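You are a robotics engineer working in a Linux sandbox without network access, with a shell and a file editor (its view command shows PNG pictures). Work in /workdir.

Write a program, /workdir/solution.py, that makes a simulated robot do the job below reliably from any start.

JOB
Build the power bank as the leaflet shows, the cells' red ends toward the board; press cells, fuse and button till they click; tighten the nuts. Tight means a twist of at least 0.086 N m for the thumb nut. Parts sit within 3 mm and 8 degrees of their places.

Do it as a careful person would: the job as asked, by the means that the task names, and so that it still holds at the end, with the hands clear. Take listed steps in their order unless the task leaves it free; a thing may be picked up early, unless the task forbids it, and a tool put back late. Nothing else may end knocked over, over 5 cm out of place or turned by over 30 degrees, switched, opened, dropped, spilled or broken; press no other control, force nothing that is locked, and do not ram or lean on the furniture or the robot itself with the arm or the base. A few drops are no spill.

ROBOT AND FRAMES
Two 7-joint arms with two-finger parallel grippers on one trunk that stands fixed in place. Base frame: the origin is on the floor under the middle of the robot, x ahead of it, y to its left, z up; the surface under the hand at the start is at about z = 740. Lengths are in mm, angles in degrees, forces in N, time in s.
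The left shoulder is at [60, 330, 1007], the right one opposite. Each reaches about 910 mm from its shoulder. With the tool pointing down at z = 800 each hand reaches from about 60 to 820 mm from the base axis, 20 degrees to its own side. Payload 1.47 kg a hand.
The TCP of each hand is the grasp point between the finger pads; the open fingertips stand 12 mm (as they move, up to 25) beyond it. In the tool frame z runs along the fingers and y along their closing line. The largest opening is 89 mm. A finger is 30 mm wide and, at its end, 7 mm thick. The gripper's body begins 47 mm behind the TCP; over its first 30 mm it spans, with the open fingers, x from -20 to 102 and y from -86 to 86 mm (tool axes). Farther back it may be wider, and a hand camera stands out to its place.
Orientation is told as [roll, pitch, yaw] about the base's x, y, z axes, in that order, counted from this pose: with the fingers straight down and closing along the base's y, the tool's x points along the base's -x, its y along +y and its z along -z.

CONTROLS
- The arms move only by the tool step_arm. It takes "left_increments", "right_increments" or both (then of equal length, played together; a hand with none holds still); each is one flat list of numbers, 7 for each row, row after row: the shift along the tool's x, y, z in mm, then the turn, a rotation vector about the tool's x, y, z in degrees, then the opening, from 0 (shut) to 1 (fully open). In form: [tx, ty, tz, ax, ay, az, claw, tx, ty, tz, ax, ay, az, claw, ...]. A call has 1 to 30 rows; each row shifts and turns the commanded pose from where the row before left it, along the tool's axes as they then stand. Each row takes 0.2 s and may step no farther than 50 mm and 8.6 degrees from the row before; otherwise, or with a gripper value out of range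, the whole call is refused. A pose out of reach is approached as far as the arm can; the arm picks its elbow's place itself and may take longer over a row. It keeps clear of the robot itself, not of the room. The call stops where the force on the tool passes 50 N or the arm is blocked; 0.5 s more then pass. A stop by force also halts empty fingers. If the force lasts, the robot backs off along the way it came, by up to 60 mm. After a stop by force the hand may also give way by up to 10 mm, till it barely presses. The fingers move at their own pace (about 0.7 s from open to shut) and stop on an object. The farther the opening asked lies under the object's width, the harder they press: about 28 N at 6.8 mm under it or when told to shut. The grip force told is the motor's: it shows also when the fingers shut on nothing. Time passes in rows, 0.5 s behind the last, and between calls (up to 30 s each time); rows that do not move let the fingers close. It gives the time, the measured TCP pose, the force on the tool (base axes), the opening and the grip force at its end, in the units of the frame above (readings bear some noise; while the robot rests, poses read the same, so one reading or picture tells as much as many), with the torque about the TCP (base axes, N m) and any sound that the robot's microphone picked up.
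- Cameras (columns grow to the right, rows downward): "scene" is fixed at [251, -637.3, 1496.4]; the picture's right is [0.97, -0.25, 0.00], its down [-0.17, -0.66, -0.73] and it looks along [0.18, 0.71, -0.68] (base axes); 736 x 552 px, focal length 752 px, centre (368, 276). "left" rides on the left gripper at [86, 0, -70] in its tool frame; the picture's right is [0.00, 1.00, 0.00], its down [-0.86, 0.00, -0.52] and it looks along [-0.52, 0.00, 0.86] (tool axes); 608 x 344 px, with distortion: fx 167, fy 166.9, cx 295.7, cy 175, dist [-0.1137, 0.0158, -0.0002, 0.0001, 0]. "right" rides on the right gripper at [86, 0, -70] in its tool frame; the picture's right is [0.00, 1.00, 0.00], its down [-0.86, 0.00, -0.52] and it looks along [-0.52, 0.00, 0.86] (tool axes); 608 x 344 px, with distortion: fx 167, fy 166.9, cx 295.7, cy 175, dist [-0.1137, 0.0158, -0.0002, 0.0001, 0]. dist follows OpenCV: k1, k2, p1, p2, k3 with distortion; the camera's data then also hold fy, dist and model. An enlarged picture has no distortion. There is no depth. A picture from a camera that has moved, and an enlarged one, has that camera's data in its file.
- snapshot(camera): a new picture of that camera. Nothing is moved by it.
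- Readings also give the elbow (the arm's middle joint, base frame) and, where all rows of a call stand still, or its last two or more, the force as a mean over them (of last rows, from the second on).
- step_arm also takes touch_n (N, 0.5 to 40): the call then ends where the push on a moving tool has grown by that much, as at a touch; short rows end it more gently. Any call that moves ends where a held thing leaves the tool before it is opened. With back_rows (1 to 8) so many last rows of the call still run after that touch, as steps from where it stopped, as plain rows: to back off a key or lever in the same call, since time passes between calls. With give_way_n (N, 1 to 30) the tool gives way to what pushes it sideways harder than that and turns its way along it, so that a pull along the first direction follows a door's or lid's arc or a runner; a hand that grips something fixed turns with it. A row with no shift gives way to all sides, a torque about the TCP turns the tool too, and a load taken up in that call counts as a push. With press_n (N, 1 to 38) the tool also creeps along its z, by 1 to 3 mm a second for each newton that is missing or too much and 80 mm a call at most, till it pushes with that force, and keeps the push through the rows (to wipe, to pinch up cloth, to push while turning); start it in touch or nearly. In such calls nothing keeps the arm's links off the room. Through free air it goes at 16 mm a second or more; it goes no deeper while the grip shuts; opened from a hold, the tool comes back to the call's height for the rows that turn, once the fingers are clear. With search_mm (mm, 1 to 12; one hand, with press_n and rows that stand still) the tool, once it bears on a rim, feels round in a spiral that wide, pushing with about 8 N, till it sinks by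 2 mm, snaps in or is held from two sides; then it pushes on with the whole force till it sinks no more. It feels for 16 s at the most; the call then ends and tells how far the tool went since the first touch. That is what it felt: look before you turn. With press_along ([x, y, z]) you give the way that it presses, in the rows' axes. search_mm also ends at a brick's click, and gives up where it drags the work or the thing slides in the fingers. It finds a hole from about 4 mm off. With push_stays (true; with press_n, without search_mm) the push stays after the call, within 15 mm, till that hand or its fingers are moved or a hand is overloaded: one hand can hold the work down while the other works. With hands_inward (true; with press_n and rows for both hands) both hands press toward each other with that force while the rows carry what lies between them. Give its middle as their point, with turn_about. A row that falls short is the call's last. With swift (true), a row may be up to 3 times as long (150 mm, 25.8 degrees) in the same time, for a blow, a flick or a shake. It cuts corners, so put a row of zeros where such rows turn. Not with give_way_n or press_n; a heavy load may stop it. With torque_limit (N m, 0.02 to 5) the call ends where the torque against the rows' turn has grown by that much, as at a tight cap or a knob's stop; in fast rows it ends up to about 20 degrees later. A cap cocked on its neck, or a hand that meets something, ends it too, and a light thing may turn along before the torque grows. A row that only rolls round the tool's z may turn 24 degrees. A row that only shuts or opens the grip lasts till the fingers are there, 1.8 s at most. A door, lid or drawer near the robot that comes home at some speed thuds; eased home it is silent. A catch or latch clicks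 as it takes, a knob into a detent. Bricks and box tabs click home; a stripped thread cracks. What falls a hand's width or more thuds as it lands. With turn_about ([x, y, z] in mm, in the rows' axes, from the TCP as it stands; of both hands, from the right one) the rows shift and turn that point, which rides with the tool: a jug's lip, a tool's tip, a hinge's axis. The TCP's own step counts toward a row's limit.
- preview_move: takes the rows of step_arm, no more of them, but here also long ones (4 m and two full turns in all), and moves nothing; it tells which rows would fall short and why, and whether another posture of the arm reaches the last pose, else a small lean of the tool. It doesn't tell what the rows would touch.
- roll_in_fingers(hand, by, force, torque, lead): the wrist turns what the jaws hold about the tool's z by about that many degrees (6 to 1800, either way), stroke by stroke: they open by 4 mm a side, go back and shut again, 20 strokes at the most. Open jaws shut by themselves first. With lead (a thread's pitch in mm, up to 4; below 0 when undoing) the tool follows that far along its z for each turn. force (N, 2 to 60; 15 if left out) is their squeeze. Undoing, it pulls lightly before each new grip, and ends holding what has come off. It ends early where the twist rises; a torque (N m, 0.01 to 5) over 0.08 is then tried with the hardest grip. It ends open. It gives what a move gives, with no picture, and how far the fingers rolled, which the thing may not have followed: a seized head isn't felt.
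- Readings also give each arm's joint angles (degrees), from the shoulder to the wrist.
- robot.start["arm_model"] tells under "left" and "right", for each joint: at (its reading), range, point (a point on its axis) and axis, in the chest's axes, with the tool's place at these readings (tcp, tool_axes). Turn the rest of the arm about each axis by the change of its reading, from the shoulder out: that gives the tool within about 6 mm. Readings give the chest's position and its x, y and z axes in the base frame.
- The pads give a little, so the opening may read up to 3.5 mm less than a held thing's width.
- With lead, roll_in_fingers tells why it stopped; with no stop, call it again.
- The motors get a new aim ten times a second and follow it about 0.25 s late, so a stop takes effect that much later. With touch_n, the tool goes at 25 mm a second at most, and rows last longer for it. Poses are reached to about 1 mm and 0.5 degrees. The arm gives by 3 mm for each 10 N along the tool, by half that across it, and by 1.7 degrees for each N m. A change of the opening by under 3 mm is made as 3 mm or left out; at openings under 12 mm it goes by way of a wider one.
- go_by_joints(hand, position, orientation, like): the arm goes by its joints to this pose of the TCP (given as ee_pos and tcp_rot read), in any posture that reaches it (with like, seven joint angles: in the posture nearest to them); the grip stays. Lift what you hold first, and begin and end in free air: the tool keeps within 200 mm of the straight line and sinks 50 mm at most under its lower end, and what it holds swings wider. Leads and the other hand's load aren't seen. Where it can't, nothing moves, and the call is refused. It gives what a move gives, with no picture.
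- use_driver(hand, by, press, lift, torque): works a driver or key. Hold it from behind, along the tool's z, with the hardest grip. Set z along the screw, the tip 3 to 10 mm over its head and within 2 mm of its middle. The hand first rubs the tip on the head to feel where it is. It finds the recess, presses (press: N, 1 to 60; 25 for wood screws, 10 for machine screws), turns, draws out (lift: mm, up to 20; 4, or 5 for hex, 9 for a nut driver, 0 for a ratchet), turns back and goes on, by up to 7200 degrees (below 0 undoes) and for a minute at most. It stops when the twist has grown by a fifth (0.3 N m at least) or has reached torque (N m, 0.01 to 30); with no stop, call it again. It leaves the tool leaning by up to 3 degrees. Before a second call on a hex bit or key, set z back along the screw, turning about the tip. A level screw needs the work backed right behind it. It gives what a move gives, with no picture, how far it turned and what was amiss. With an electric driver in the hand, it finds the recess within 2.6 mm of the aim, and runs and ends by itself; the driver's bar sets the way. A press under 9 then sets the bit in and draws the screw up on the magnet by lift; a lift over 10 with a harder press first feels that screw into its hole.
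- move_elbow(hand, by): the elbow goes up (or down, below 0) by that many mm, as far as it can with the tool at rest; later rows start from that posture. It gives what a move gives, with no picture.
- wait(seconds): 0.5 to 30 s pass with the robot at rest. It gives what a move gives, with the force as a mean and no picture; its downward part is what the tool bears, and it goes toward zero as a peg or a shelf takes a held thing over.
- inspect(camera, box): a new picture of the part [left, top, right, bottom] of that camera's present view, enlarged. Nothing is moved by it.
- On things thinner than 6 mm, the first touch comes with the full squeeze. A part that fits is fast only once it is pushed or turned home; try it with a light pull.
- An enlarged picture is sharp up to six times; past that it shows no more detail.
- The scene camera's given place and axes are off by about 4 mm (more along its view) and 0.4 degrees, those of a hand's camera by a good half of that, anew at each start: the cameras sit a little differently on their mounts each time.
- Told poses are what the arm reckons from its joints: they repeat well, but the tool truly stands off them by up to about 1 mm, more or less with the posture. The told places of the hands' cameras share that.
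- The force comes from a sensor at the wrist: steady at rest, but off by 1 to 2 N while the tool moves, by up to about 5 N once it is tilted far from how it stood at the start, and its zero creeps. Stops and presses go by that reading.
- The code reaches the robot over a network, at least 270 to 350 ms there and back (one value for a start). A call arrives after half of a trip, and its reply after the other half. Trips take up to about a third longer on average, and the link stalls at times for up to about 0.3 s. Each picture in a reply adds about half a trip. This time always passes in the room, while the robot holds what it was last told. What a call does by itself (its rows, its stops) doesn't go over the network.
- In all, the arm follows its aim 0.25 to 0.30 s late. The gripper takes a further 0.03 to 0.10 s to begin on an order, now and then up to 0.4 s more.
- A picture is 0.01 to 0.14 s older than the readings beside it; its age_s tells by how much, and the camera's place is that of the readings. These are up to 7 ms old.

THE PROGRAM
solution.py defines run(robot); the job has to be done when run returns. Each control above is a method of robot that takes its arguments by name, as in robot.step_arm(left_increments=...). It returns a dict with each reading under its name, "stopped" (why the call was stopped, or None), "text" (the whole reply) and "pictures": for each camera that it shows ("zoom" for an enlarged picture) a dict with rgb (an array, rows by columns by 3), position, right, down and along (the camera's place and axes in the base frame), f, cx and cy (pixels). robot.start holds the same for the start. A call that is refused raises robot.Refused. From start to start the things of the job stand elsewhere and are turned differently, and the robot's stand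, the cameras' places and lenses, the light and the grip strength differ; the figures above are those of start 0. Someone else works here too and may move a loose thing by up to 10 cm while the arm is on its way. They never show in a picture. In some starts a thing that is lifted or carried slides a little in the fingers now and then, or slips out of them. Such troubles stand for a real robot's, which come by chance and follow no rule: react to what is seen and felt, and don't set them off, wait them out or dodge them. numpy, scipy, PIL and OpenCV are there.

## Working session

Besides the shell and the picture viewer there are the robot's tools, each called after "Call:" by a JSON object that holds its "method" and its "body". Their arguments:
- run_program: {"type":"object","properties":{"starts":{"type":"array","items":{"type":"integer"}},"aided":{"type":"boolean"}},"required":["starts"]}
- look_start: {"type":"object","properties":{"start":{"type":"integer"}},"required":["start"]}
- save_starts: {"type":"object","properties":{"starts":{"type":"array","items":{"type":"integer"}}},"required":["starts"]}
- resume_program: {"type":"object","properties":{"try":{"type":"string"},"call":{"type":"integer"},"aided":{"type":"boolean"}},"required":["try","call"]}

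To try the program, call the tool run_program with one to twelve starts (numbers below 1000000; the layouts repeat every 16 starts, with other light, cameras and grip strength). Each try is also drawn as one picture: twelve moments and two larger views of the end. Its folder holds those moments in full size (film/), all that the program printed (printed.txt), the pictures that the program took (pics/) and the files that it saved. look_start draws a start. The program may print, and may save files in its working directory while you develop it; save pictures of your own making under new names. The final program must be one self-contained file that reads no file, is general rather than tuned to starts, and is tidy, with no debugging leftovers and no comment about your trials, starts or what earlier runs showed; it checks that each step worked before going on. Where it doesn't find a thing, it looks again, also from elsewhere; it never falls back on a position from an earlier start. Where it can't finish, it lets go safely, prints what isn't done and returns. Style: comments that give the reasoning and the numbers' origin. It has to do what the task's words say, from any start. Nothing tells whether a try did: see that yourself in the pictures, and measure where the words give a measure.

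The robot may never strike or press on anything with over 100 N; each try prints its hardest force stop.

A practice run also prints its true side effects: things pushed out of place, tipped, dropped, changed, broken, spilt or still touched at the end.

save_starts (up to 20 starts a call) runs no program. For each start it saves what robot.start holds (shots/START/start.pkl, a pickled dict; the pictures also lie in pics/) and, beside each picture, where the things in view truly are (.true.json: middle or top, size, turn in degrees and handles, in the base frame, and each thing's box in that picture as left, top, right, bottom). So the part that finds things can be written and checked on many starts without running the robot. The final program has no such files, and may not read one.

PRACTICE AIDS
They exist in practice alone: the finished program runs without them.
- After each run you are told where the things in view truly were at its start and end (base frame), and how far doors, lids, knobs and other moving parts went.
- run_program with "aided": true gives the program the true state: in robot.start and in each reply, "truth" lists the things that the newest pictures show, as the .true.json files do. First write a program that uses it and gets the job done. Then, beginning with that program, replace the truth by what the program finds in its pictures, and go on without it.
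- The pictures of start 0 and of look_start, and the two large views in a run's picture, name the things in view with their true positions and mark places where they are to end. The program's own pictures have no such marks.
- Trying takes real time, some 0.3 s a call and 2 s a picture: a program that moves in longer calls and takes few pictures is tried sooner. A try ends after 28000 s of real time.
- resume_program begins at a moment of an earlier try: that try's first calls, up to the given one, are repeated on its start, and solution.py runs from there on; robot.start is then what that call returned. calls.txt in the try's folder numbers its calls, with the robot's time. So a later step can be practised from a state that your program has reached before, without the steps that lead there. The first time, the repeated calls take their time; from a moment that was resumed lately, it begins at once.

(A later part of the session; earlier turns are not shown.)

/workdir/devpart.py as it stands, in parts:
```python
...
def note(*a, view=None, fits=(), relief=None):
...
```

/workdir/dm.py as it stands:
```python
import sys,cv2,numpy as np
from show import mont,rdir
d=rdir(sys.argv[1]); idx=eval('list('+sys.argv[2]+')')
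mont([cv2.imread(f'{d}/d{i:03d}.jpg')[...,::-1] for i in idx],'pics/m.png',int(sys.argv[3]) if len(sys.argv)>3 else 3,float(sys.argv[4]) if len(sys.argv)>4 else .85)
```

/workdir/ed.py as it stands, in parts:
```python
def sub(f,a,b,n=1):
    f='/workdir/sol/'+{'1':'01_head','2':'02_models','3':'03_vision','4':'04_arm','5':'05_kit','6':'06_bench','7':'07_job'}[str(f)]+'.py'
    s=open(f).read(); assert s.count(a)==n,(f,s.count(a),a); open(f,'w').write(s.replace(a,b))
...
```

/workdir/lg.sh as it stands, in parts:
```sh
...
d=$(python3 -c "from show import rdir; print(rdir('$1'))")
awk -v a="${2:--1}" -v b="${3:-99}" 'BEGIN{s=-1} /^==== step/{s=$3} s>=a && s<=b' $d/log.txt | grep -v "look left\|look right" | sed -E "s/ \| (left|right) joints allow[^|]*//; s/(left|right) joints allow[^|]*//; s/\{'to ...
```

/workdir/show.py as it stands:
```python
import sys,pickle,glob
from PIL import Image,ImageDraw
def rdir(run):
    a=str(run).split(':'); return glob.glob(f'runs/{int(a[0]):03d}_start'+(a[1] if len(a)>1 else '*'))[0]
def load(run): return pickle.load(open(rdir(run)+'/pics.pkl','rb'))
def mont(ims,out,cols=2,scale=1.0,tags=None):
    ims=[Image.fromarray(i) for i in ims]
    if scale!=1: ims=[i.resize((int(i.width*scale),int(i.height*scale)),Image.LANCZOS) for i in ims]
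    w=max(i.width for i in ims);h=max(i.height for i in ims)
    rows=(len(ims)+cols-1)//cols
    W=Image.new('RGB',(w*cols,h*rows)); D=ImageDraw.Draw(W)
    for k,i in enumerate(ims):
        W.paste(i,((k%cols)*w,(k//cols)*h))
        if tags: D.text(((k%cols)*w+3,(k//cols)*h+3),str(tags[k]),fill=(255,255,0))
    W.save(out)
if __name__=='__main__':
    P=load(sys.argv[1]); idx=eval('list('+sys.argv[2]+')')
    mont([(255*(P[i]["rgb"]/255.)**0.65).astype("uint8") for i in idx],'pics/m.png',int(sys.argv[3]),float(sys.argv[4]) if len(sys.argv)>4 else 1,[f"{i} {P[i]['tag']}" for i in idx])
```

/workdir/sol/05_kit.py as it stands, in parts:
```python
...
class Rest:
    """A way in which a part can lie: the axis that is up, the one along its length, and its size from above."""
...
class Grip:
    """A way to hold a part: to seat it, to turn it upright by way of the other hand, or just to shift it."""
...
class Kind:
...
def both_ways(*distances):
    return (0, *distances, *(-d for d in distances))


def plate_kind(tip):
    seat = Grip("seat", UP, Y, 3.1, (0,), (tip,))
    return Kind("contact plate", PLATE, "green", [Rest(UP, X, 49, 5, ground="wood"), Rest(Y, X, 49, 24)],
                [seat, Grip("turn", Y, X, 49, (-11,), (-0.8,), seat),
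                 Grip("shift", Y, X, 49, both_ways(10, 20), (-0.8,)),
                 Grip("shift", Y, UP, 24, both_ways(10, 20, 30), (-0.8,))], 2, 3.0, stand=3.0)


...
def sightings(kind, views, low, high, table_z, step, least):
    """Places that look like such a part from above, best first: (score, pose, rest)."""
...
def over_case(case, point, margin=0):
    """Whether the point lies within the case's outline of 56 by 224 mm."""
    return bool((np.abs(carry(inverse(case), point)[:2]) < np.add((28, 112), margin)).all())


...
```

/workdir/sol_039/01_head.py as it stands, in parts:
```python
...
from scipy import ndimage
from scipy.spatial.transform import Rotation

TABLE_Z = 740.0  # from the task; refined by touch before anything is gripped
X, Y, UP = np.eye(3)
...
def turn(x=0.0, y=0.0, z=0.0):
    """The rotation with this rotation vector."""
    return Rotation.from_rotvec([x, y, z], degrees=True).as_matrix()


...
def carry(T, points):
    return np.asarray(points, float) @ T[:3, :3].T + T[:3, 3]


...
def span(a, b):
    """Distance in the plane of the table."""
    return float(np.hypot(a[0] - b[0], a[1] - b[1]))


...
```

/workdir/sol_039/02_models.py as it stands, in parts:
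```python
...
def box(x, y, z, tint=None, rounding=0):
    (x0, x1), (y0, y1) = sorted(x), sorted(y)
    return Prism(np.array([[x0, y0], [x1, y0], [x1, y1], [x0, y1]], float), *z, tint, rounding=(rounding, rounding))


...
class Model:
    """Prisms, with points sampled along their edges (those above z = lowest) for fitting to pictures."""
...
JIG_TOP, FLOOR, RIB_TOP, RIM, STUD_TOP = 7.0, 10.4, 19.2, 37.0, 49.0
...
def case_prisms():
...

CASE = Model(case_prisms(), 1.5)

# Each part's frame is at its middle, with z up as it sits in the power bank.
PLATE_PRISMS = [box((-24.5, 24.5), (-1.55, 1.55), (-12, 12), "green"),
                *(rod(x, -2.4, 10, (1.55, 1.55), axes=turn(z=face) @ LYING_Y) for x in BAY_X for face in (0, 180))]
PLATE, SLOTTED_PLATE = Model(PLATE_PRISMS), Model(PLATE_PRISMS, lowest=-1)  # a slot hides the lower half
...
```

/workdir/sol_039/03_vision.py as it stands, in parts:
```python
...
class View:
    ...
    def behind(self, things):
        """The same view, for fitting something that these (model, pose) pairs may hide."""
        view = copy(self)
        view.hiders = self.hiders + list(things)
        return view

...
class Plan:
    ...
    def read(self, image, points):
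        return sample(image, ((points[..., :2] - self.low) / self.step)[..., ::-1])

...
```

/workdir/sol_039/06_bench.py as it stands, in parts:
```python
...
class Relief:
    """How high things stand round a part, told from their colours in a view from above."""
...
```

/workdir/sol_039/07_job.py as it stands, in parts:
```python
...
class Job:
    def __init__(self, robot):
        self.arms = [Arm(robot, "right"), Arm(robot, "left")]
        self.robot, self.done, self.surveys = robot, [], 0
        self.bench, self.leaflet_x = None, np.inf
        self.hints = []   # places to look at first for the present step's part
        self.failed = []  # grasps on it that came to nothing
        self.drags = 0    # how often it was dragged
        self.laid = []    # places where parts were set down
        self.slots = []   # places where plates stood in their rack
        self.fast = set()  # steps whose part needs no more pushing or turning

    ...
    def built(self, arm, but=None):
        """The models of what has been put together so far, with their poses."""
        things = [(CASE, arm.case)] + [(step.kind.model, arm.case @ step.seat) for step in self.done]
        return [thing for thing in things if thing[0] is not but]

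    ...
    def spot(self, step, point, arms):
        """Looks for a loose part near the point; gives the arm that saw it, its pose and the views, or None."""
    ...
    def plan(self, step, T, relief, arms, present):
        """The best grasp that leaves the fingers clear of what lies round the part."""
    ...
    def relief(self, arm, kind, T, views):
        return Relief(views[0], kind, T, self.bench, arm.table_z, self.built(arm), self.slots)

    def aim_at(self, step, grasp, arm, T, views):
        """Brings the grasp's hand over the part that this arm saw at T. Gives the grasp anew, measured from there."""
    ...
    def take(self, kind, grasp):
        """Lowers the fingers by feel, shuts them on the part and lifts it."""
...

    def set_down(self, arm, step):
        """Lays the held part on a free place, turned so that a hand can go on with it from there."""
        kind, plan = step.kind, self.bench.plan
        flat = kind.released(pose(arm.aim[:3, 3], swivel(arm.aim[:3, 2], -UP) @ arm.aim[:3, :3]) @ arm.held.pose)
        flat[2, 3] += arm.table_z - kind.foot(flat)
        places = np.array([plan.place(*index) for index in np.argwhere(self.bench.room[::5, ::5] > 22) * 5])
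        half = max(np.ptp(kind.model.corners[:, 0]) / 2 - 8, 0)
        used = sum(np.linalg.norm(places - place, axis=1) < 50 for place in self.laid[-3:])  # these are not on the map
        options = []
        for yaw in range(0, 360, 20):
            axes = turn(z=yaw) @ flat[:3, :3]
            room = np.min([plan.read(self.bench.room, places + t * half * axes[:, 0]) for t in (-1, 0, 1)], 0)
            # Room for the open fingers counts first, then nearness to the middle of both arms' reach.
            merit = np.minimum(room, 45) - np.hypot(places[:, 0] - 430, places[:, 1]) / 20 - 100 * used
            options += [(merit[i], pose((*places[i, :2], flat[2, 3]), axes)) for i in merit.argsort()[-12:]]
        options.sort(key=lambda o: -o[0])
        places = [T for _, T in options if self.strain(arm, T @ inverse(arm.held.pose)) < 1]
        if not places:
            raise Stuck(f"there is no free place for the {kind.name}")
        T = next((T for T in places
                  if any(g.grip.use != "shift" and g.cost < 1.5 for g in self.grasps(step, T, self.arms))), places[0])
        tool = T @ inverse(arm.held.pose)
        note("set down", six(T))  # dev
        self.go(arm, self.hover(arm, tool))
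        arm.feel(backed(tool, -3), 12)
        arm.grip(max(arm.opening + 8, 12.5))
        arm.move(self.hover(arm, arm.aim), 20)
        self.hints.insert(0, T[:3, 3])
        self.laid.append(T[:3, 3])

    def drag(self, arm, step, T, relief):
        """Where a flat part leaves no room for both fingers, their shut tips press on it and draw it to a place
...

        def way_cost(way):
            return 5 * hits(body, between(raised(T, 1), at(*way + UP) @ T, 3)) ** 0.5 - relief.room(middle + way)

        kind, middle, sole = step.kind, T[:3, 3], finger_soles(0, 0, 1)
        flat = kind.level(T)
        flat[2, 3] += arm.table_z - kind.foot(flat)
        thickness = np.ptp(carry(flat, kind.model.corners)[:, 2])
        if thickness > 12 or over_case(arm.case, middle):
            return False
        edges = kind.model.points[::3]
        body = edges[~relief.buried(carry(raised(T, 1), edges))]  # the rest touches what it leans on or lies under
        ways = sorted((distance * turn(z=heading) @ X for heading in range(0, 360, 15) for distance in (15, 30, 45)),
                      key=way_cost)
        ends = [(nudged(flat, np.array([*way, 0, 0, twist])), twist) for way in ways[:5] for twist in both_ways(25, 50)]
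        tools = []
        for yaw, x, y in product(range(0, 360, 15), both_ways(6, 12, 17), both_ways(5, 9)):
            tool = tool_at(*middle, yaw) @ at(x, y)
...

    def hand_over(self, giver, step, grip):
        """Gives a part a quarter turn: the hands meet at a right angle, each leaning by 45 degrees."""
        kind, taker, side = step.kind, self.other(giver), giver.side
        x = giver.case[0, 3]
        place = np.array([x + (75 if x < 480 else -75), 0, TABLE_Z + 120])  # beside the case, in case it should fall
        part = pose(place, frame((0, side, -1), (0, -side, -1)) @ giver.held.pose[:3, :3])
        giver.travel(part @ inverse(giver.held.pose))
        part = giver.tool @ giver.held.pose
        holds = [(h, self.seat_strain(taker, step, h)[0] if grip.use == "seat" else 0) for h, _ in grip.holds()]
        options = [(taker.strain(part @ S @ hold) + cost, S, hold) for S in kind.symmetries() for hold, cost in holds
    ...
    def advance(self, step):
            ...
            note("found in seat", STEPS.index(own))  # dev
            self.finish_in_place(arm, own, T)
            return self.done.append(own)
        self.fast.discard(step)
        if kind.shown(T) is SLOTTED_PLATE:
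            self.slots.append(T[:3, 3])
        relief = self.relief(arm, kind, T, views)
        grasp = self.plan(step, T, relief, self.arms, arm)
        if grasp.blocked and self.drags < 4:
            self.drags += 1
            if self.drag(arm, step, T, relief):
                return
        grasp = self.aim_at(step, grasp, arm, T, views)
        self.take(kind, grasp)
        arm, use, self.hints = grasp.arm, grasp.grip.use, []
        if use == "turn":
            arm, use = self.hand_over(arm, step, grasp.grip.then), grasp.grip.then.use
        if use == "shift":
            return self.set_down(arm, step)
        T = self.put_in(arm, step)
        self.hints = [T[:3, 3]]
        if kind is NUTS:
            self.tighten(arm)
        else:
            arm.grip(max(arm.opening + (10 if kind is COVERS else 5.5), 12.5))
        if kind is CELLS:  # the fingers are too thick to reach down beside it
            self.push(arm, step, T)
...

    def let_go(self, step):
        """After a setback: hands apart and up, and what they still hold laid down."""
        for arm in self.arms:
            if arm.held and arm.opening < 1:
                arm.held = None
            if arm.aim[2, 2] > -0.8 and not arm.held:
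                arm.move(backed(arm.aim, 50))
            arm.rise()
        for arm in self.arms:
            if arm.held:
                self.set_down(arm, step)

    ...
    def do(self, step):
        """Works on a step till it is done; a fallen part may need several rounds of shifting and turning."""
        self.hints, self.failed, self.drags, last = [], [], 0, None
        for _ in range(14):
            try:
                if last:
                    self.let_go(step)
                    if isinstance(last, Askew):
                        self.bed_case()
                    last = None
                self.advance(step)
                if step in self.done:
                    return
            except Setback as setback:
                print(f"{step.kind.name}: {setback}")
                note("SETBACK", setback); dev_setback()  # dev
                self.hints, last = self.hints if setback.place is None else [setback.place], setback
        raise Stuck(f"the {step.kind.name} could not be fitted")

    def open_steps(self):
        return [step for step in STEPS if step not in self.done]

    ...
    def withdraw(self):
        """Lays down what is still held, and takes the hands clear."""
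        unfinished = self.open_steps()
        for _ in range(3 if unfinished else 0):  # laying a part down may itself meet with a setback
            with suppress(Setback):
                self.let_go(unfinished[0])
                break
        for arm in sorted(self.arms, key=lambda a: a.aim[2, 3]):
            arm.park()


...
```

```bash
cd /workdir && cat devpart.py build.py
```

```text
# ================================================================ DEV ONLY
import pickle as _pk, os as _os, time as _time, types as _ty
_D = _ty.SimpleNamespace(log=None, n=0, k=0, t=0, calls=[], cpu=_time.process_time())
np.set_printoptions(precision=2, suppress=True, linewidth=200)
def six(T): return np.concatenate([T[:3, 3], rotation_vector(T[:3, :3])])
def _say(*a):
    if _D.log is None: _D.log = open('log.txt', 'w')
    print(*[round(float(x), 2) if isinstance(x, (float, np.floating)) else x for x in a], file=_D.log, flush=True)
def note(*a, view=None, fits=(), relief=None):
    tag = ''
    if relief is not None and relief[1].cost > 1.5:
        R, g = relief; _D.k += 1; tag = f'[d{_D.k:03d}]'
        a_ = (255 * (sample(R.plan.views[0].rgb, R.plan.pixels[0]) / 255.) ** .65).astype(np.uint8)
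        b_ = cv2.applyColorMap(np.clip((R.heights - R.plan.z) * 6, 0, 255).astype(np.uint8), cv2.COLORMAP_VIRIDIS)[..., ::-1].copy()
        for p in carry(g.tool, finger_soles(g.grip.width, g.opening, 0)):
            r, c = np.round(p[:2] - R.plan.low).astype(int)
            if 0 <= r < len(b_) and 0 <= c < len(b_):
                if R.heights[r, c] > max(p[2], R.plan.z + 1): b_[r, c] = (255, 0, 0)
                elif p[2] < R.plan.z + 25 and p[2] < g.tool[2, 3] - 18: b_[r, c] = (255, 255, 255)
        im = cv2.resize(np.hstack([a_[::-1, ::-1], b_[::-1, ::-1]]), (608, 304), interpolation=cv2.INTER_NEAREST)
        cv2.putText(im, f'{_D.k} {a[0]} #{_D.n}', (3, 14), 0, .5, (255, 255, 0)); cv2.imwrite(f'd{_D.k:03d}.jpg', im[..., ::-1])
    if view is not None:
        _D.k += 1; tag = f'[d{_D.k:03d}]'
        im = (255 * (view.rgb / 255.) ** .65).astype(np.uint8)
        for m, T in fits:
            o = Outline(m, T, view)
            if len(o.points):
                g, w = o.weighed_gaps(0.4)
                for uv, ww in zip(np.round(o.uv).astype(int), w):
                    if 0 <= uv[1] < im.shape[0] and 0 <= uv[0] < im.shape[1]: im[uv[1], uv[0]] = (0, 255, 0) if ww > .4 else (255, 0, 255)
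        cv2.putText(im, f'{_D.k} {a[0]} #{_D.n}', (3, 14), 0, .5, (255, 255, 0))
        cv2.imwrite(f'd{_D.k:03d}.jpg', im[..., ::-1], [cv2.IMWRITE_JPEG_QUALITY, 93, cv2.IMWRITE_JPEG_SAMPLING_FACTOR, cv2.IMWRITE_JPEG_SAMPLING_FACTOR_444])
    _say('  @', *a, tag)
class Recorder:
    def __init__(s, robot):
        s._r, s.start, s.Refused = robot, robot.start, robot.Refused
        global RESUME
        if robot.start['time'] > 1:
            RESUME = min(RESUMES, key=lambda r: np.abs(np.array(r[3]) - [robot.start['right_ee_pos'], robot.start['left_ee_pos']]).sum() + abs(r[2] - robot.start['time']) / 10)
            _prepare(); _D.t = robot.start['time']
        _D.n = RESUME[1] if RESUME else 0
        s._f = open('replies.pkl', 'wb'); s._dump(robot.start)
    def _dump(s, r):
        r = dict(r); r['pictures'] = {k: {a: (b if a != 'rgb' else b.shape) for a, b in p.items()} for k, p in r.get('pictures', {}).items()}
        _pk.dump(r, s._f); s._f.flush()
    def __getattr__(s, name):
        def call(**kw):
            r = getattr(s._r, name)(**kw); _D.n += 1; s._dump(r); _D.t = r.get('time', _D.t); _D.last = r
            if _D.t > T_MAX and not getattr(_D, 'over', 0): _D.over = 1; raise Stuck('dev: time')
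            if name == 'inspect': _say(f'#{_D.n} look {kw["camera"]}'); return r
            h = kw.get('hand') or ('left' if 'left_increments' in kw else 'right')
            extra = [l for l in r['text'].split('\n') if not l.startswith(('left_', 'right_', 'time', 'chest', 'stops so'))]
            extra = ' | '.join(extra).replace("the force on the tool changed by as much as was asked; the commanded pose now lies on the row's line, as far along as the tool got", 'TOUCH')
            opts = {k: v for k, v in kw.items() if not k.endswith('increments') and k != 'hand'}
            j = r[h + '_joint angles']
            _say(f'#{_D.n} t{_D.t} {h[0]} {name if name != "step_arm" else len(kw[h + "_increments"]) // 7}', opts or '', r[h + '_ee_pos'], r[h + '_tcp_rot'], 'F', r[h + '_force'], 'w', r[h + '_gripper_width'], f'J3 {j[2]:.0f} J7 {j[6]:.0f}', extra[:400])
            return r
        return call
def checkpoint(job):
    _say(f'==== step {len(job.done)} {STEPS[len(job.done)].kind.name} call {_D.n} t{_D.t} cpu {_time.process_time() - _D.cpu:.0f}')
    st = dict(done=len(job.done), surveys=job.surveys, leaflet_x=job.leaflet_x, call=_D.n, leads=job.bench.leads, arms=[
        dict(aim=a.aim, asked=a.asked, case=a.case, table_z=a.table_z, parked=a.parked, mount=a.eye.mount, pairs=a.eye.pairs, offset=a.offset, correction=a.eye.correction,
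             table_colour=a.eye.table_colour, lens=a.eye.lens if not job.done else None) for a in job.arms],
        views=[(cv2.imencode('.png', v.rgb.astype(np.uint8))[1], v.f, v.centre, v.told, v.tool, v.eye.arm.hand) for v in job.bench.views] if getattr(_D, 'bench', None) is not job.bench else None)
    if not hasattr(_D, 'bench'):
        for d, a in zip(st['arms'], job.arms): d['lens'] = a.eye.lens
    _D.bench = job.bench
    with open('state.pkl', 'ab') as f: _pk.dump(st, f)
    if len(job.done) == STOP_AT: raise Stuck('dev stop')
_states = []
def _prepare():
    with open(RESUME[0] + '/state.pkl', 'rb') as _f:
        while not _states or _states[-1]['call'] < RESUME[1]: _states.append(_pk.load(_f))
    def _init(s, arm):
        i = int(arm.hand == 'left'); d = _states[-1]['arms'][i]
        s.arm, s.lens, s.mount, s.correction, s.table_colour = arm, _states[0]['arms'][i]['lens'], d['mount'], d['correction'], d['table_colour']
        s.pairs, arm.offset = d['pairs'], d['offset']
    Eye.__init__ = _init
def restore(job):
    if not RESUME: return
    st = _states[-1]
    for a, d in zip(job.arms, st['arms']):
        for k in ('aim', 'asked', 'case', 'table_z', 'parked'): setattr(a, k, d[k])
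    job.done, job.surveys, job.leaflet_x = STEPS[:st['done']], st['surveys'], st['leaflet_x']
    views = []
    for png, f, c, told, tool, hand in [s['views'] for s in _states if s['views']][-1]:
        p = dict(rgb=cv2.imdecode(png, 1), f=f, cx=c[0] + .5, cy=c[1] + .5, position=told[:3, 3], right=told[:3, 0], down=told[:3, 1], along=told[:3, 2])
        views.append(View(p, job.arms[hand == 'left'].eye, tool, OPEN))
    job.bench = Bench(views); job.bench.leads = st['leads']; job.find_kit = lambda: None
def dev_setback():
    _D.sb = getattr(_D, 'sb', 0) + 1
    if _D.sb > MAX_SB: raise Stuck('dev: too many setbacks')
if ONLY: STEPS[:] = [STEPS[i] for i in ONLY]
def _variant(n):
    for k in range(100):
        try: _os.mkdir(f'/tmp/variant_{RUN_ID}_{k}'); return k % n
        except FileExistsError: pass
"""build.py final | dev [stop=N] [resume=runs/x:step]"""
import sys,glob,re,pickle,os
src=''.join(open(f).read() for f in sorted(glob.glob('/workdir/sol/0*.py')))
opt=dict(a.split('=',1) for a in sys.argv[2:])
if sys.argv[1]=='final':
    src=''.join(l for l in src.splitlines(True) if not l.rstrip().endswith('# dev'))
else:
    res=[]
    for item in opt.get('resume','').split(',') if 'resume' in opt else []:
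        d,k=item.split(':'); f=open(d+'/state.pkl','rb')
        while True:
            st=pickle.load(f)
            if st['done']==int(k): break
        m=[re.search(r'call (\d+) t([\d.]+)',l) for l in open(d+'/log.txt') if l.startswith(f'==== step {k} ')][0]
        res.append((os.path.abspath(d),st['call'],float(m[2]),[a['aim'][:3,3].tolist() for a in st['arms']])); print('resume',d,'call',st['call'])
    src+=f"\nRESUMES={res!r}\nRESUME=None\nSTOP_AT={opt.get('stop')}\nMAX_SB={opt.get('sb',99)}\nT_MAX={opt.get('tmax',2400)}\nONLY=[{opt.get('only','')}]\nRUN_ID={int(__import__('time').time())}\n"+open('/workdir/devpart.py').read()
    if 'extra' in opt: src+='\n'+open(opt['extra']).read()
compile(src,'solution.py','exec'); open('/workdir/solution.py','w').write(src)
```

```bash
cd /workdir && python3 - <<'E'
from ed import *
sub(2,'''CASE = Model(case_prisms(), 1.5)
''','''CASE = Model(case_prisms(), 1.5)
JIG_BLOCKS = Model([box(x, end * np.array(y), (JIG_TOP, 20)) for end in (-1, 1)  # a U round each end of the case
                    for x, y in (((-39.5, -29), (80, 113)), ((29, 39.5), (80, 113)), ((-39.5, 39.5), (113, 122.5)))], 100)
''')
sub(7,'''        return Relief(views[0], kind, T, self.bench, arm.table_z, self.built(arm), self.slots)
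''','''        known = self.built(arm) + [(JIG_BLOCKS, arm.case)]
        return Relief(views[0], kind, T, self.bench, arm.table_z, known, self.slots)
''')
sub(7,'''        self.drags = 0    # how often it was dragged
''','''        self.rescues = 0  # how often it was dragged free, or a neighbour laid aside
''')
sub(7,'''        if grasp.blocked and self.drags < 4:
            self.drags += 1
            if self.drag(arm, step, T, relief):
                return
''','''        if grasp.blocked and self.rescues < 5 and not over_case(arm.case, T[:3, 3]):
            self.rescues += 1
            if self.drag(arm, step, T, relief) or self.make_room(arm, kind, T, views):
                return
''')
sub(7,'''        if thickness > 12 or over_case(arm.case, middle):
''','''        if thickness > 12:
''')
sub(7,"self.hints, self.failed, self.drags, last","self.hints, self.failed, self.rescues, last")
sub(7,'''    def hand_over(self, giver, step, grip):
''','''    def make_room(self, arm, kind, T, views):
        """Lays aside a loose neighbour that stands within the fingers' way to a part. Tells whether there was one."""
        def gap(step, P):
            return distance.cdist(carry(T, kind.model.points), carry(P, step.kind.model.points)).min()

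        seen, low = [views[0].behind(self.built(arm) + [(kind.model, T)])], T[:2, 3] - 90
        steps = {step.kind: step for step in self.open_steps() if not step.kind.stand}
        near = [(step, P) for step in steps.values()
                for _, P, _ in sightings(step.kind, seen, low, low + 180, arm.table_z, 1, 0.5) if gap(step, P) < 25]
        for step, P in sorted(near, key=lambda neighbour: gap(*neighbour))[:3]:
            found = self.spot(step, P[:3, 3], self.arms)
            note("neighbour", step.kind.name, P[:3, 3], gap(step, P), found and found[1][:3, 3])  # dev
            if found and span(found[1][:3, 3], P[:3, 3]) < 10:
                arm, P, views = found
                grasp = self.plan(step, P, self.relief(arm, step.kind, P, views), self.arms, arm)
                if not grasp.blocked:
                    grasp = self.aim_at(step, grasp, arm, P, views)
                    self.take(step.kind, grasp)
                    self.set_down(grasp.arm)
                    self.failed = []
                    return True
        return False

    def hand_over(self, giver, step, grip):
''')
sub(1,'''from scipy.spatial.transform import Rotation
''','''from scipy.spatial.distance import cdist
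from scipy.spatial.transform import Rotation
''')
sub(7,"distance.cdist(","cdist(")
sub(7,'''    def set_down(self, arm, step):
        """Lays the held part on a free place, turned so that a hand can go on with it from there."""
''','''    def set_down(self, arm):
        """Lays the held part on a free place, turned so that a hand can go on with it from there."""
        step = next(step for step in self.open_steps() if step.kind.model is arm.held.model)
''')
sub(7,"return self.set_down(arm, step)","return self.set_down(arm)")
sub(7,"                self.set_down(arm, step)","                self.set_down(arm)")
sub(7,"def let_go(self, step):","def let_go(self):")
sub(7,"self.let_go(step)","self.let_go()")
sub(7,'''        unfinished = self.open_steps()
        for _ in range(3 if unfinished else 0):  # laying a part down may itself meet with a setback
            with suppress(Setback):
                self.let_go(unfinished[0])
''','''        for _ in range(3 if self.open_steps() else 0):  # laying a part down may itself meet with a setback
            with suppress(Setback):
                self.let_go()
''')
E
sed -i 's/self.let_go(step)/self.let_go()/' x3[6-9].py; sed -n 1,58p sol/02_models.py; awk 'length>120{print FILENAME": "FNR": "length}' sol/*.py; grep -n "GAVE\|INJECTED" runs/039_start57/log.txt runs/039_start60/log.txt
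```

```text
# ---------------------------------------------------------------- solid models

LYING_X = turn(y=90)  # takes a prism's own z axis to x
LYING_Y = turn(x=90)  # takes it to -y, and the prism's y to z


@dataclass
class Prism:
    """A convex outline drawn out along z. With bottom == top it is a mark on a face."""
    outline: np.ndarray
    bottom: float
    top: float
    tint: str = None
    axes: np.ndarray = field(default_factory=lambda: np.eye(3))
    rounding: tuple = (0, 0)  # radii of the bottom and top edges

    def corners(self, z):
        return np.column_stack([self.outline, np.full(len(self.outline), z)]) @ self.axes.T

    def vertices(self):
        return np.vstack([self.corners(self.bottom), self.corners(self.top)])

    def normals(self):
        """Outward normals of the sides, the bottom and the top."""
        edge = np.roll(self.outline, -1, 0) - self.outline
        sides = unit(np.column_stack([edge[:, 1], -edge[:, 0], np.zeros(len(edge))]))
        return np.vstack([sides, -UP, UP]) @ self.axes.T


def box(x, y, z, tint=None, rounding=0):
    (x0, x1), (y0, y1) = sorted(x), sorted(y)
    return Prism(np.array([[x0, y0], [x1, y0], [x1, y1], [x0, y1]], float), *z, tint, rounding=(rounding, rounding))


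def rod(x, y, diameter, z, tint=None, axes=np.eye(3), rounding=(0, 0)):
    angles = np.arange(28) * 2 * np.pi / 28
    outline = np.column_stack([np.cos(angles), np.sin(angles)]) * diameter / 2 + [x, y]
    return Prism(outline, *z, tint, axes, rounding)


def about(middle, size):
    return middle - size / 2, middle + size / 2


class Model:
    """Prisms, with points sampled along their edges (those above z = lowest) for fitting to pictures."""

    def __init__(self, prisms, spacing=1.0, lowest=-np.inf):
        self.solids = [p for p in prisms if p.top > p.bottom]
        self.corners = np.vstack([p.vertices() for p in self.solids])
        self.planes = np.vstack([p.normals() for p in self.solids])
        self.offsets = np.concatenate([(p.normals() @ p.vertices().T).max(1) for p in self.solids])
        self.first_plane = np.cumsum([0] + [len(p.outline) + 2 for p in self.solids[:-1]])
        samples = []
        for prism in prisms:
            for start, end, face_a, face_b, smooth, radius in self.edges(prism):
                count = max(1, round(np.linalg.norm(end - start) / spacing))
                for t in (np.arange(count) + 0.5) / count:
sol/02_models.py: 126: 122
sol/03_vision.py: 293: 122
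sol/07_job.py: 152: 138
sol/07_job.py: 255: 144
sol/07_job.py: 282: 158
sol/07_job.py: 487: 149
sol/07_job.py: 515: 135
sol/07_job.py: 619: 150
runs/039_start57/log.txt:60:INJECTED DROP contact plate 1.32 [457.81   9.13 842.31]
runs/039_start57/log.txt:263:GAVE UP the contact plate could not be fitted
runs/039_start57/log.txt:283:INJECTED DROP contact plate 7.06 [457.74  79.03 842.22]
runs/039_start57/log.txt:352:INJECTED DROP contact plate 15.85 [457.51  80.28 842.22]
runs/039_start57/log.txt:513:GAVE UP the contact plate could not be fitted
runs/039_start57/log.txt:533:INJECTED DROP contact plate 31.89 [457.16 148.88 845.47]
runs/039_start57/log.txt:761:GAVE UP the contact plate could not be fitted
runs/039_start60/log.txt:62:INJECTED DROP contact plate 20.55 [407.87 -40.79 842.09]
runs/039_start60/log.txt:280:GAVE UP the contact plate could not be fitted
runs/039_start60/log.txt:301:INJECTED DROP contact plate 3.32 [407.37  29.12 842.45]
runs/039_start60/log.txt:377:INJECTED DROP contact plate 11.03 [408.04  30.28 842.27]
runs/039_start60/log.txt:554:GAVE UP the contact plate could not be fitted
runs/039_start60/log.txt:597:INJECTED DROP contact plate 25.18 [408.13  98.97 845.15]
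```

```bash
cd /workdir && sed -n 288,296p sol/03_vision.py; sed -n 60,265p runs/039_start57/log.txt | grep "@ spot\|@ plan\|SETBACK\|measure\|TOUCH" | sed -E "s/ (left|right) joints allow[^|]*//" | cut -c1-170 | head -50; echo; sed -n 62,282p runs/039_start60/log.txt | grep "@ spot\|@ plan\|SETBACK\|measure\|TOUCH" | sed -E "s/ (left|right) joints allow[^|]*//"| cut -c1-170 | head -40
```

```text
    def scores(self, solid, poses):
        """What the solid's silhouette counts at each pose."""
        poses = inverse(self.camera) @ poses
        q = solid.vertices() @ poses[:, :3, :3].transpose(0, 2, 1) + poses[:, None, :3, 3]
        corners = (q[..., :2] / q[..., 2:] * self.distance / self.STEP + self.SIZE / 2) * 16  # in 16ths of a cell
        return np.array([np.vdot(cv2.fillConvexPoly(np.zeros_like(self.worth), cv2.convexHull(c), 1, shift=4), self.worth)
                         for c in np.round(corners).astype(np.int32)])


  @ SETBACK it slipped out of the fingers 
  @ spot contact plate [460.59  26.7  761.13  81.   -46.58 -46.58] 0.55 [d004]
  @ spot contact plate [460.59  26.7  761.13  81.   -46.58 -46.58] 0.55 [d005]
  @ plan right turn 10.68 58.0 [470.09  32.23 783.32] -149.81 [d006]
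  @ measure [460.77  26.53 760.41  80.99 -46.49 -46.52] [461.05  26.7  760.46  80.94 -46.47 -46.54] 0.62 0.71 [d007]
  @ plan right turn 12.08 58.0 [470.58  32.26 782.64] -149.72 [d008]
#56 t166.3 r 13 {'touch_n': 3} [471.5, 32.4, 798.2] [0.2, 0.0, -149.9] F [0.3, 0.1, 0.6] w 58.1 J3 -17 J7 3| stopped in row 7 (right hand): TOUCH
  @ SETBACK the fingers met something on the way down 
  @ spot contact plate [460.75  26.82 760.91  81.04 -46.44 -46.46] 0.58 [d009]
  @ spot contact plate [460.75  26.82 760.91  81.04 -46.44 -46.46] 0.58 [d010]
  @ plan right turn 13.88 54.6 [470.25  32.38 783.1 ] -149.64 [d011]
  @ measure [460.91  26.66 760.25  80.93 -46.4  -46.5 ] [461.13  26.73 760.29  80.87 -46.45 -46.57] 0.64 0.7 [d012]
  @ plan right shift 13.98 33.0 [476.3    0.86 784.78] -59.74 [d013]
  @ measure [460.72  26.59 761.07  81.09 -46.43 -46.54] [460.58  26.46 761.05  81.1  -46.4  -46.52] 0.73 0.84 [d014]
  @ plan right turn 12.68 54.6 [470.09  31.98 783.25] -149.65 [d015]
  @ measure [460.87  26.63 760.49  81.05 -46.3  -46.35] [461.12  26.7  760.52  80.98 -46.35 -46.45] 0.63 0.7 [d016]
  @ plan right turn 13.68 54.6 [470.64  32.28 782.69] -149.59 [d017]
#69 t201.2 r 13 {'touch_n': 3} [472.1, 32.2, 798.9] [-0.1, -0.4, -149.6] F [-0.4, 0.0, 0.7] w 54.8 J3 -18 J7 2| stopped in row 6 (right hand): TOUCH
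  @ SETBACK the fingers met something on the way down 
  @ spot contact plate [460.65  26.87 760.7   81.04 -46.49 -46.48] 0.52 [d018]
  @ spot contact plate [460.65  26.87 760.7   81.04 -46.49 -46.48] 0.52 [d019]
  @ plan right shift 13.98 33.0 [475.79   0.97 785.18] -59.69 [d020]
  @ measure [460.74  26.68 760.57  81.06 -46.44 -46.45] [460.75  26.66 760.55  81.07 -46.43 -46.44] 0.75 0.84 [d021]
  @ plan right shift 14.08 33.0 [475.92   0.77 785.03] -59.62 [d022]
#78 t227.8 r 13 {'touch_n': 3} [477.1, 1.5, 801.7] [-0.1, 0.1, -59.6] F [0.0, -0.3, 0.9] w 32.3 J3 -6 J7 -84| stopped in row 6 (right hand): TOUCH
  @ SETBACK the fingers met something on the way down 
  @ spot contact plate [460.72  26.83 760.8   81.03 -46.47 -46.48] 0.57 [d023]
  @ spot contact plate [460.72  26.83 760.8   81.03 -46.47 -46.48] 0.57 [d024]
  @ plan right turn 15.98 52.2 [470.22  32.38 782.99] -149.68 [d025]
  @ measure [460.83  26.74 760.31  80.88 -46.36 -46.48] [461.02  26.82 760.35  80.78 -46.47 -46.64] 0.66 0.67 [d026]
  @ plan right turn 16.28 52.2 [470.6  32.4 782.5] -149.81 [d027]
#87 t254.8 r 13 {'touch_n': 3} [471.1, 33.2, 799.1] [0.2, -0.2, -149.8] F [-0.5, -0.2, 0.8] w 52.4 J3 -14 J7 5| stopped in row 6 (right hand): TOUCH
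  @ SETBACK the fingers met something on the way down 
  @ spot contact plate [460.69  26.79 760.65  81.04 -46.48 -46.48] 0.54 [d028]
  @ spot contact plate [460.69  26.79 760.65  81.04 -46.48 -46.48] 0.54 [d029]
  @ plan right shift 16.38 29.6 [475.84   0.89 785.13] -59.67 [d030]
  @ measure [460.61  26.69 760.56  81.05 -46.48 -46.44] [460.57  26.67 760.56  81.04 -46.5  -46.45] 0.75 0.84 [d031]
  @ plan right shift 16.38 29.6 [475.71   0.77 785.06] -59.67 [d032]
#96 t280.7 r 13 {'touch_n': 3} [476.7, 1.4, 801.9] [-0.1, -0.2, -59.7] F [-0.2, -0.4, 0.7] w 29.9 J3 -2 J7 -82| stopped in row 6 (right hand): TOUCH
  @ SETBACK the fingers met something on the way down 
  @ spot contact plate [460.6   26.93 760.65  81.02 -46.52 -46.52] 0.57 [d033]
  @ spot contact plate [460.6   26.93 760.65  81.02 -46.52 -46.52] 0.57 [d034]
  @ plan right shift 17.71 58.0 [443.32  16.84 782.84] -149.73 [d035]
  @ measure [460.69  26.87 760.51  80.99 -46.45 -46.46] [460.95  26.97 760.54  80.92 -46.49 -46.54] 0.6 0.77 [d036]
  @ plan right shift 17.71 54.6 [443.7   16.91 782.76] -149.74 [d037]
#107 t309.8 r 13 {'touch_n': 3} [444.9, 17.8, 798.9] [-0.1, -0.2, -149.7] F [0.8, -0.8, 1.4] w 54.8 J3 -10 J7 7| stopped in row 6 (right hand): TOUCH
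  @ SETBACK the fingers met something on the way down 
  @ spot contact plate [460.61  26.79 760.61  81.04 -46.45 -46.46] 0.58 [d038]
  @ spot contact plate [460.61  26.79 760.61  81.04 -46.45 -46.46] 0.58 [d039]
  @ plan right shift 18.17 33.0 [445.45  52.67 785.09] -59.65 [d040]

  @ SETBACK it slipped out of the fingers 
  @ spot contact plate [418.39 -68.93 766.28 -64.19   4.64 -61.28] 0.66 [d004]
  @ spot contact plate [418.39 -68.93 766.28 -64.19   4.64 -61.28] 0.66 [d005]
  @ plan right shift 14.07 29.6 [410.43 -81.12 792.37] 141.81 [d006]
  @ measure [418.13 -69.02 766.47 -66.14   5.35 -61.37] [418.13 -69.02 766.47 -66.14   5.36 -61.4 ] 0.77 0.74 [d007]
  @ plan right shift 14.05 33.0 [410.57 -80.43 792.95] 140.99 [d008]
#60 t179.2 r 11 {'touch_n': 3} [404.4, -90.2, 814.8] [-27.2, 0.0, 141.2] F [-0.2, -1.3, 0.6] w 32.9 J3 -66 J7 2| stopped in row 4 (right hand): TOUCH
  @ SETBACK the fingers met something on the way down 
  @ spot contact plate [418.2  -68.23 766.2  -64.32   5.11 -61.55] 0.62 [d009]
  @ spot contact plate [418.2  -68.23 766.2  -64.32   5.11 -61.55] 0.62 [d010]
  @ plan right shift 16.17 29.6 [409.29 -81.41 794.87] 141.22 [d011]
  @ measure [417.75 -68.67 766.1  -66.63   5.94 -61.59] [417.68 -68.66 766.09 -66.61   5.9  -61.54] 0.75 0.74 [d012]
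  @ plan right shift 15.83 29.6 [409.34 -80.85 795.27] 140.42 [d013]
#71 t212.4 r 11 {'touch_n': 3} [404.0, -88.8, 815.5] [-26.5, 0.0, 140.4] F [-0.1, -2.0, 1.5] w 30.0 J3 20 J7 11| stopped in row 5 (right hand): TOUCH
  @ SETBACK the fingers met something on the way down 
  @ spot contact plate [417.66 -68.17 766.35   5.66  70.41  99.09] 0.6 [d014]
  @ spot contact plate [417.66 -68.17 766.35   5.66  70.41  99.09] 0.6 [d015]
  @ plan right shift 18.18 27.2 [408.63 -81.37 795.02] 140.99 [d016]
  @ measure [417.25 -68.6  766.07   6.59  72.32  97.99] [417.22 -68.62 766.07   6.59  72.31  97.99] 0.76 0.74 [d017]
  @ plan right shift 18.06 27.2 [408.67 -80.97 795.11] 140.17 [d018]
#80 t240.7 r 11 {'touch_n': 3} [402.7, -88.5, 816.1] [-27.2, -0.1, 140.3] F [0.6, -0.1, 1.3] w 27.4 J3 21 J7 7| stopped in row 5 (right hand): TOUCH
  @ SETBACK the fingers met something on the way down 
  @ spot contact plate [417.57 -68.47 766.07   5.71  70.38  99.09] 0.63 [d019]
  @ spot contact plate [417.57 -68.47 766.07   5.71  70.38  99.09] 0.63 [d020]
  @ plan right shift 18.69 52.2 [423.96 -48.87 791.54] -144.61 [d021]
  @ measure [417.63 -68.48 766.39   5.51  70.7   99.13] [417.65 -68.48 766.42   5.46  70.73  99.19] 0.7 0.88 [d022]
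  @ plan right shift 18.8 52.2 [423.89 -48.79 791.82] -144.22 [d023]
#90 t269.6 r 1  [420.0, -46.9, 799.1] [26.5, -0.3, -143.3] F [-7.0, -2.5, 13.8] w 0.0 J3 20 J7 43| stopped in row 1 (right hand): the held thing left the tool; the comman
  @ SETBACK the right arm stopped: stopped in row 1 (right hand): the held thing left the tool; the commanded pose is now the measured one 
  @ spot contact plate [411.29 -73.37 762.47 -93.95  34.46 -57.07] 0.64 [d024]
  @ spot contact plate [411.29 -73.37 762.47 -93.95  34.46 -57.07] 0.64 [d025]
  @ plan right shift 16.84 29.6 [414.67 -74.46 792.65] -58.12 [d026]
  @ measure [411.45 -73.18 762.7  -93.92  34.56 -57.14] [411.54 -73.13 762.7  -93.94  34.43 -57.03] 0.67 0.84 [d027]
  @ plan right shift 17.24 29.6 [414.92 -74.22 792.87] -58.07 [d028]
#100 t297.6 r 10 {'touch_n': 3} [416.7, -74.3, 803.1] [-4.2, -0.1, -58.3] F [-0.6, 0.1, 1.2] w 29.6 J3 22 J7 -81| stopped in row 7 (right hand): TOUCH
  @ SETBACK the fingers met something on the way down 
  @ spot contact plate [411.45 -73.2  762.96 -93.23  33.81 -57.48] 0.59 [d029]
  @ spot contact plate [411.45 -73.2  762.96 -93.23  33.81 -57.48] 0.59 [d030]
  @ plan right shift 17.46 29.6 [424.23 -89.89 795.49] -56.81 [d031]
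  @ measure [411.4  -73.09 762.93 -94.04  33.66 -57.47] [411.39 -73.07 762.94 -94.05  33.61 -57.42] 0.67 0.8 [d032]
```

```bash
cd /workdir && python3 dm.py 39:57 '[4,6,7,14]' 2 1 && cp pics/m.png pics/m1.png && python3 dm.py 39:60 '[4,7,24,27]' 2 1 && python3 -c "
import cv2,numpy as np
a,b=cv2.imread('pics/m1.png'),cv2.imread('pics/m.png'); cv2.imwrite('pics/m.png',np.vstack([a,b]))"
```

```text
(no output)
```

View /workdir/pics/m.png

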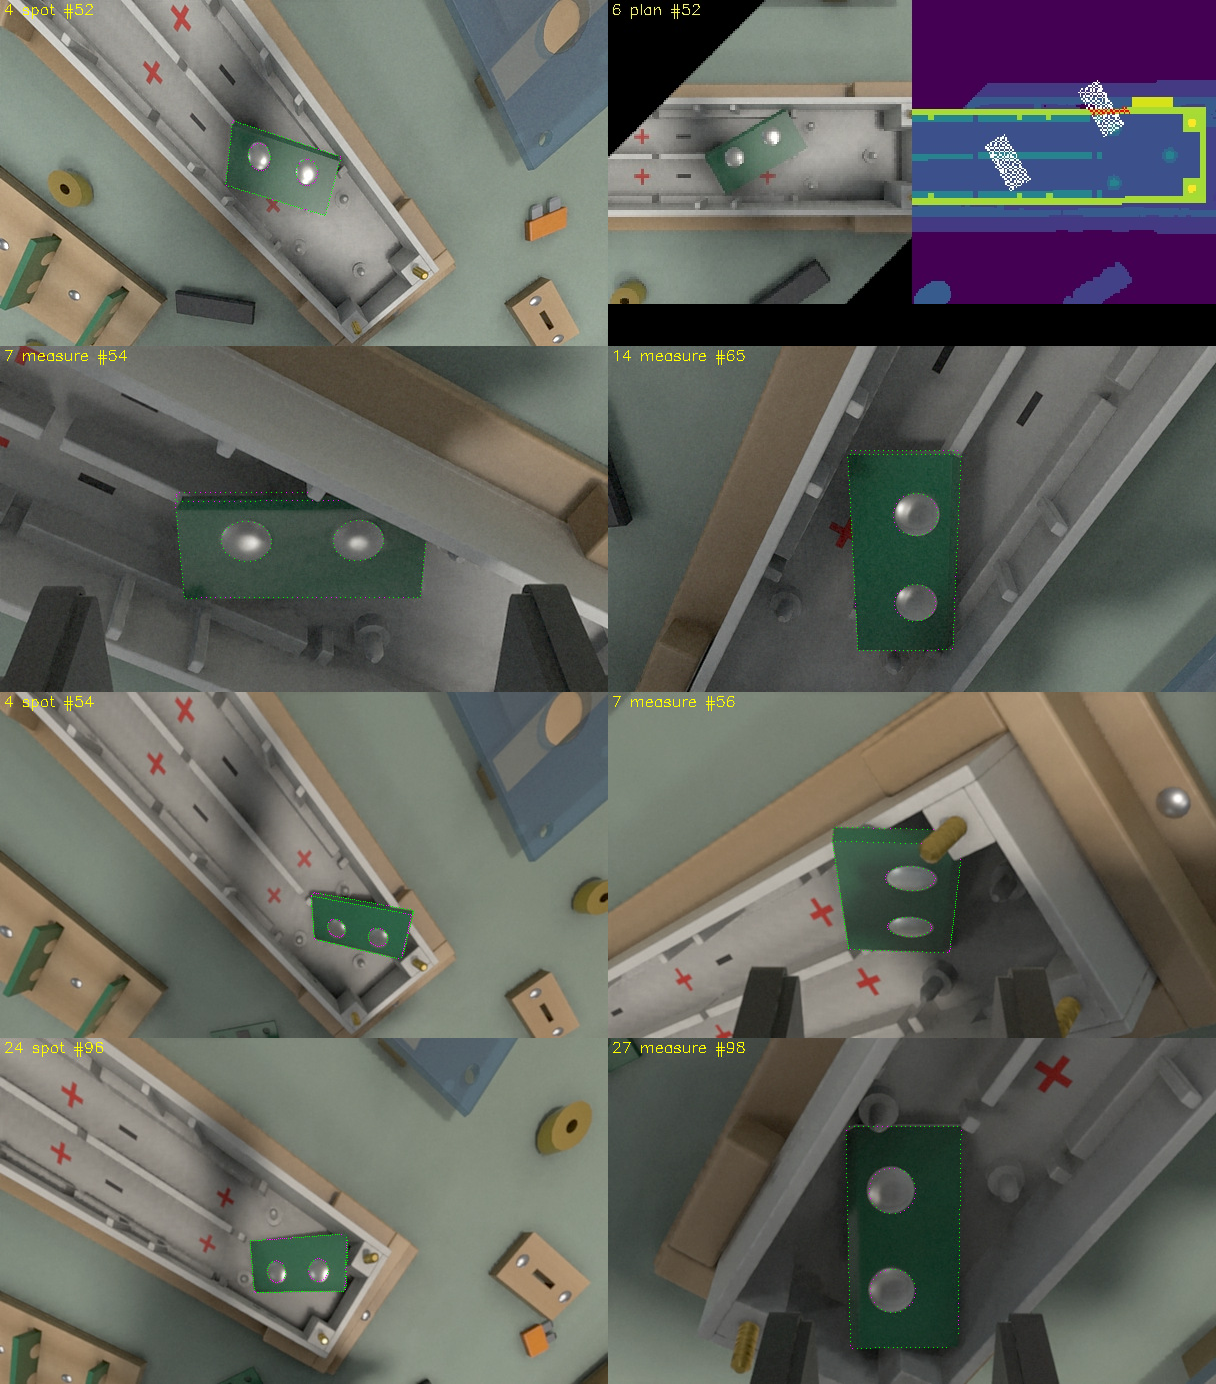

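```bash
cd /workdir && python3 - <<'E'
from ed import *
sub(2,'''                    for x, y in (((-39.5, -29), (80, 113)), ((29, 39.5), (80, 113)), ((-39.5, 39.5), (113, 122.5)))], 100)
''','''                    for x, y in (((-39.5, -29), (80, 113)), ((29, 39.5), (80, 113)), ((-39.5, 39.5), (113, 122.5)))])
''')
sub(3,'''        return np.array([np.vdot(cv2.fillConvexPoly(np.zeros_like(self.worth), cv2.convexHull(c), 1, shift=4), self.worth)
                         for c in np.round(corners).astype(np.int32)])
''','''        hulls = map(cv2.convexHull, np.round(corners).astype(np.int32))
        return np.array([np.vdot(cv2.fillConvexPoly(0 * self.worth, hull, 1, shift=4), self.worth) for hull in hulls])
''')
sub(5,'''    return Kind("contact plate", PLATE, "green", [Rest(UP, X, 49, 5, ground="wood"), Rest(Y, X, 49, 24)],
                [seat, Grip("turn", Y, X, 49, (-11,), (-0.8,), seat),
                 Grip("shift", Y, X, 49, both_ways(10, 20), (-0.8,)),
                 Grip("shift", Y, UP, 24, both_ways(10, 20, 30), (-0.8,))], 2, 3.0, stand=3.0)
''','''    # Where it lies askew between the case's walls, the fingers fit in only at its corners.
    corners = [Grip("shift", Y, across, np.ptp(PLATE.corners @ across), both_ways(4, 8), (-0.8,), cost=1.5)
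               for across in (turn(y=angle) @ X for angle in (-40, -28, -15, 15, 28, 40))]
    return Kind("contact plate", PLATE, "green", [Rest(UP, X, 49, 5, ground="wood"), Rest(Y, X, 49, 24)],
                [seat, Grip("turn", Y, X, 49, (-11,), (-0.8,), seat),
                 Grip("shift", Y, X, 49, both_ways(10, 20), (-0.8,)),
                 Grip("shift", Y, UP, 24, both_ways(10, 20, 30), (-0.8,)), *corners], 2, 3.0, stand=3.0)
''')
s=open('build.py').read()
s=s.replace("d,k=item.split(':'); f=","d,k,*c=item.split(':'); c=int(c[0]) if c else 0; f=").replace("if st['done']==int(k): break","if st['done']==int(k) and st['call']>=c: break").replace("if l.startswith(f'==== step {k} ')][0]","if l.startswith(f'==== step {k} ') and f\"call {st['call']} \" in l][0]")
open('build.py','w').write(s)
E
grep -n "==== step" runs/039_start63/log.txt; cat t52.py | head -30; grep -n "look" runs/039_start57/log.txt | sed -n 20,30p; grep -n "look" runs/039_start60/log.txt | sed -n 20,40p; sed -n 275,287p sol/03_vision.py
```

```text
40:==== step 0 contact plate call 34 t106.0 cpu 39
71:==== step 1 contact plate call 54 t154.1 cpu 50
101:==== step 2 cell call 73 t189.9 cpu 55
240:==== step 4 cell clamp call 173 t401.2 cpu 91
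290:==== step 5 circuit board call 205 t483.5 cpu 117
322:==== step 6 fuse call 226 t531.0 cpu 127
586:==== step 6 button cap call 379 t841.2 cpu 202
from off import *
def drops(run):
    out=[]
    for d in sorted(glob.glob(f'runs/{run:03d}_start*')):
        name=f"{run}:{d.split('start')[1]}"; r=Run(name); pend=None
        for l in r.log:
            m=re.match(r'==== step (\d+) (.*) call (\d+)',l)
            if m: call=int(m[3]); step=int(m[1])
            if l.startswith('INJECTED DROP'): pend=[np.array(re.search(r'\[(.*)\]',l)[1].split(),float),[]]
            m=re.match(r'#(\d+) look',l)
            if m and pend:
                pend[1].append(int(m[1]))
                if len(pend[1])==2: out.append((name,r,call,step,*pend)); pend=None
    return out
if __name__=='__main__':
    ims=[]
    for name,r,call,step,p,ns in drops(int(sys.argv[1])):
        job=r.job(call)
        for n in ns:
            v=r.view(job,n); u=np.clip(v.project(np.array([*p[:2],765.])),[125,110],[608-125,344-110]).astype(int)
            im=draw(v)[u[1]-110:u[1]+110,u[0]-125:u[0]+125].copy(); cv2.putText(im,f'{name} s{step} #{n}',(3,14),0,.5,(255,255,0)); ims.append(im)
    while len(ims)%6: ims.append(ims[0]*0)
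    cv2.imwrite('pics/m.png',np.vstack([np.hstack(ims[i:i+6]) for i in range(0,len(ims),6)])[...,::-1]); print(len(ims))
63:#50 look right
65:#52 look right
70:#54 look right
78:#59 look right
80:#61 look right
85:#63 look right
89:#65 look right
93:#67 look right
101:#72 look right
103:#74 look right
108:#76 look right
65:#52 look right
67:#54 look right
72:#56 look right
84:#65 look right
86:#67 look right
91:#69 look right
99:#74 look right
101:#76 look right
106:#78 look right
114:#83 look right
116:#85 look right
121:#87 look right
131:#94 look right
133:#96 look right
138:#98 look right
146:#103 look right
148:#105 look right
153:#107 look right
163:#114 look right
165:#116 look right
170:#118 look right
    SIZE, STEP = 80, 1.2

    def __init__(self, view, middle, tint):
        sight = middle - view.camera[:3, 3]
        self.camera = pose(view.camera[:3, 3], frame(np.cross(view.camera[:3, 1], sight), sight))
        self.distance = np.linalg.norm(sight)
        flat = (np.indices((self.SIZE, self.SIZE)).T.reshape(-1, 2) - self.SIZE / 2) * self.STEP
        points = middle + flat @ self.camera[:3, :2].T
        uv = view.project(points)
        worth = 2 * sample(view.tint(tint), uv) - 1
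        worth[view.covered(uv, tint) | ~view.inside(uv) | (view.hidden(points) & (worth < 0))] = 0
        self.worth = worth.reshape(self.SIZE, self.SIZE)
```

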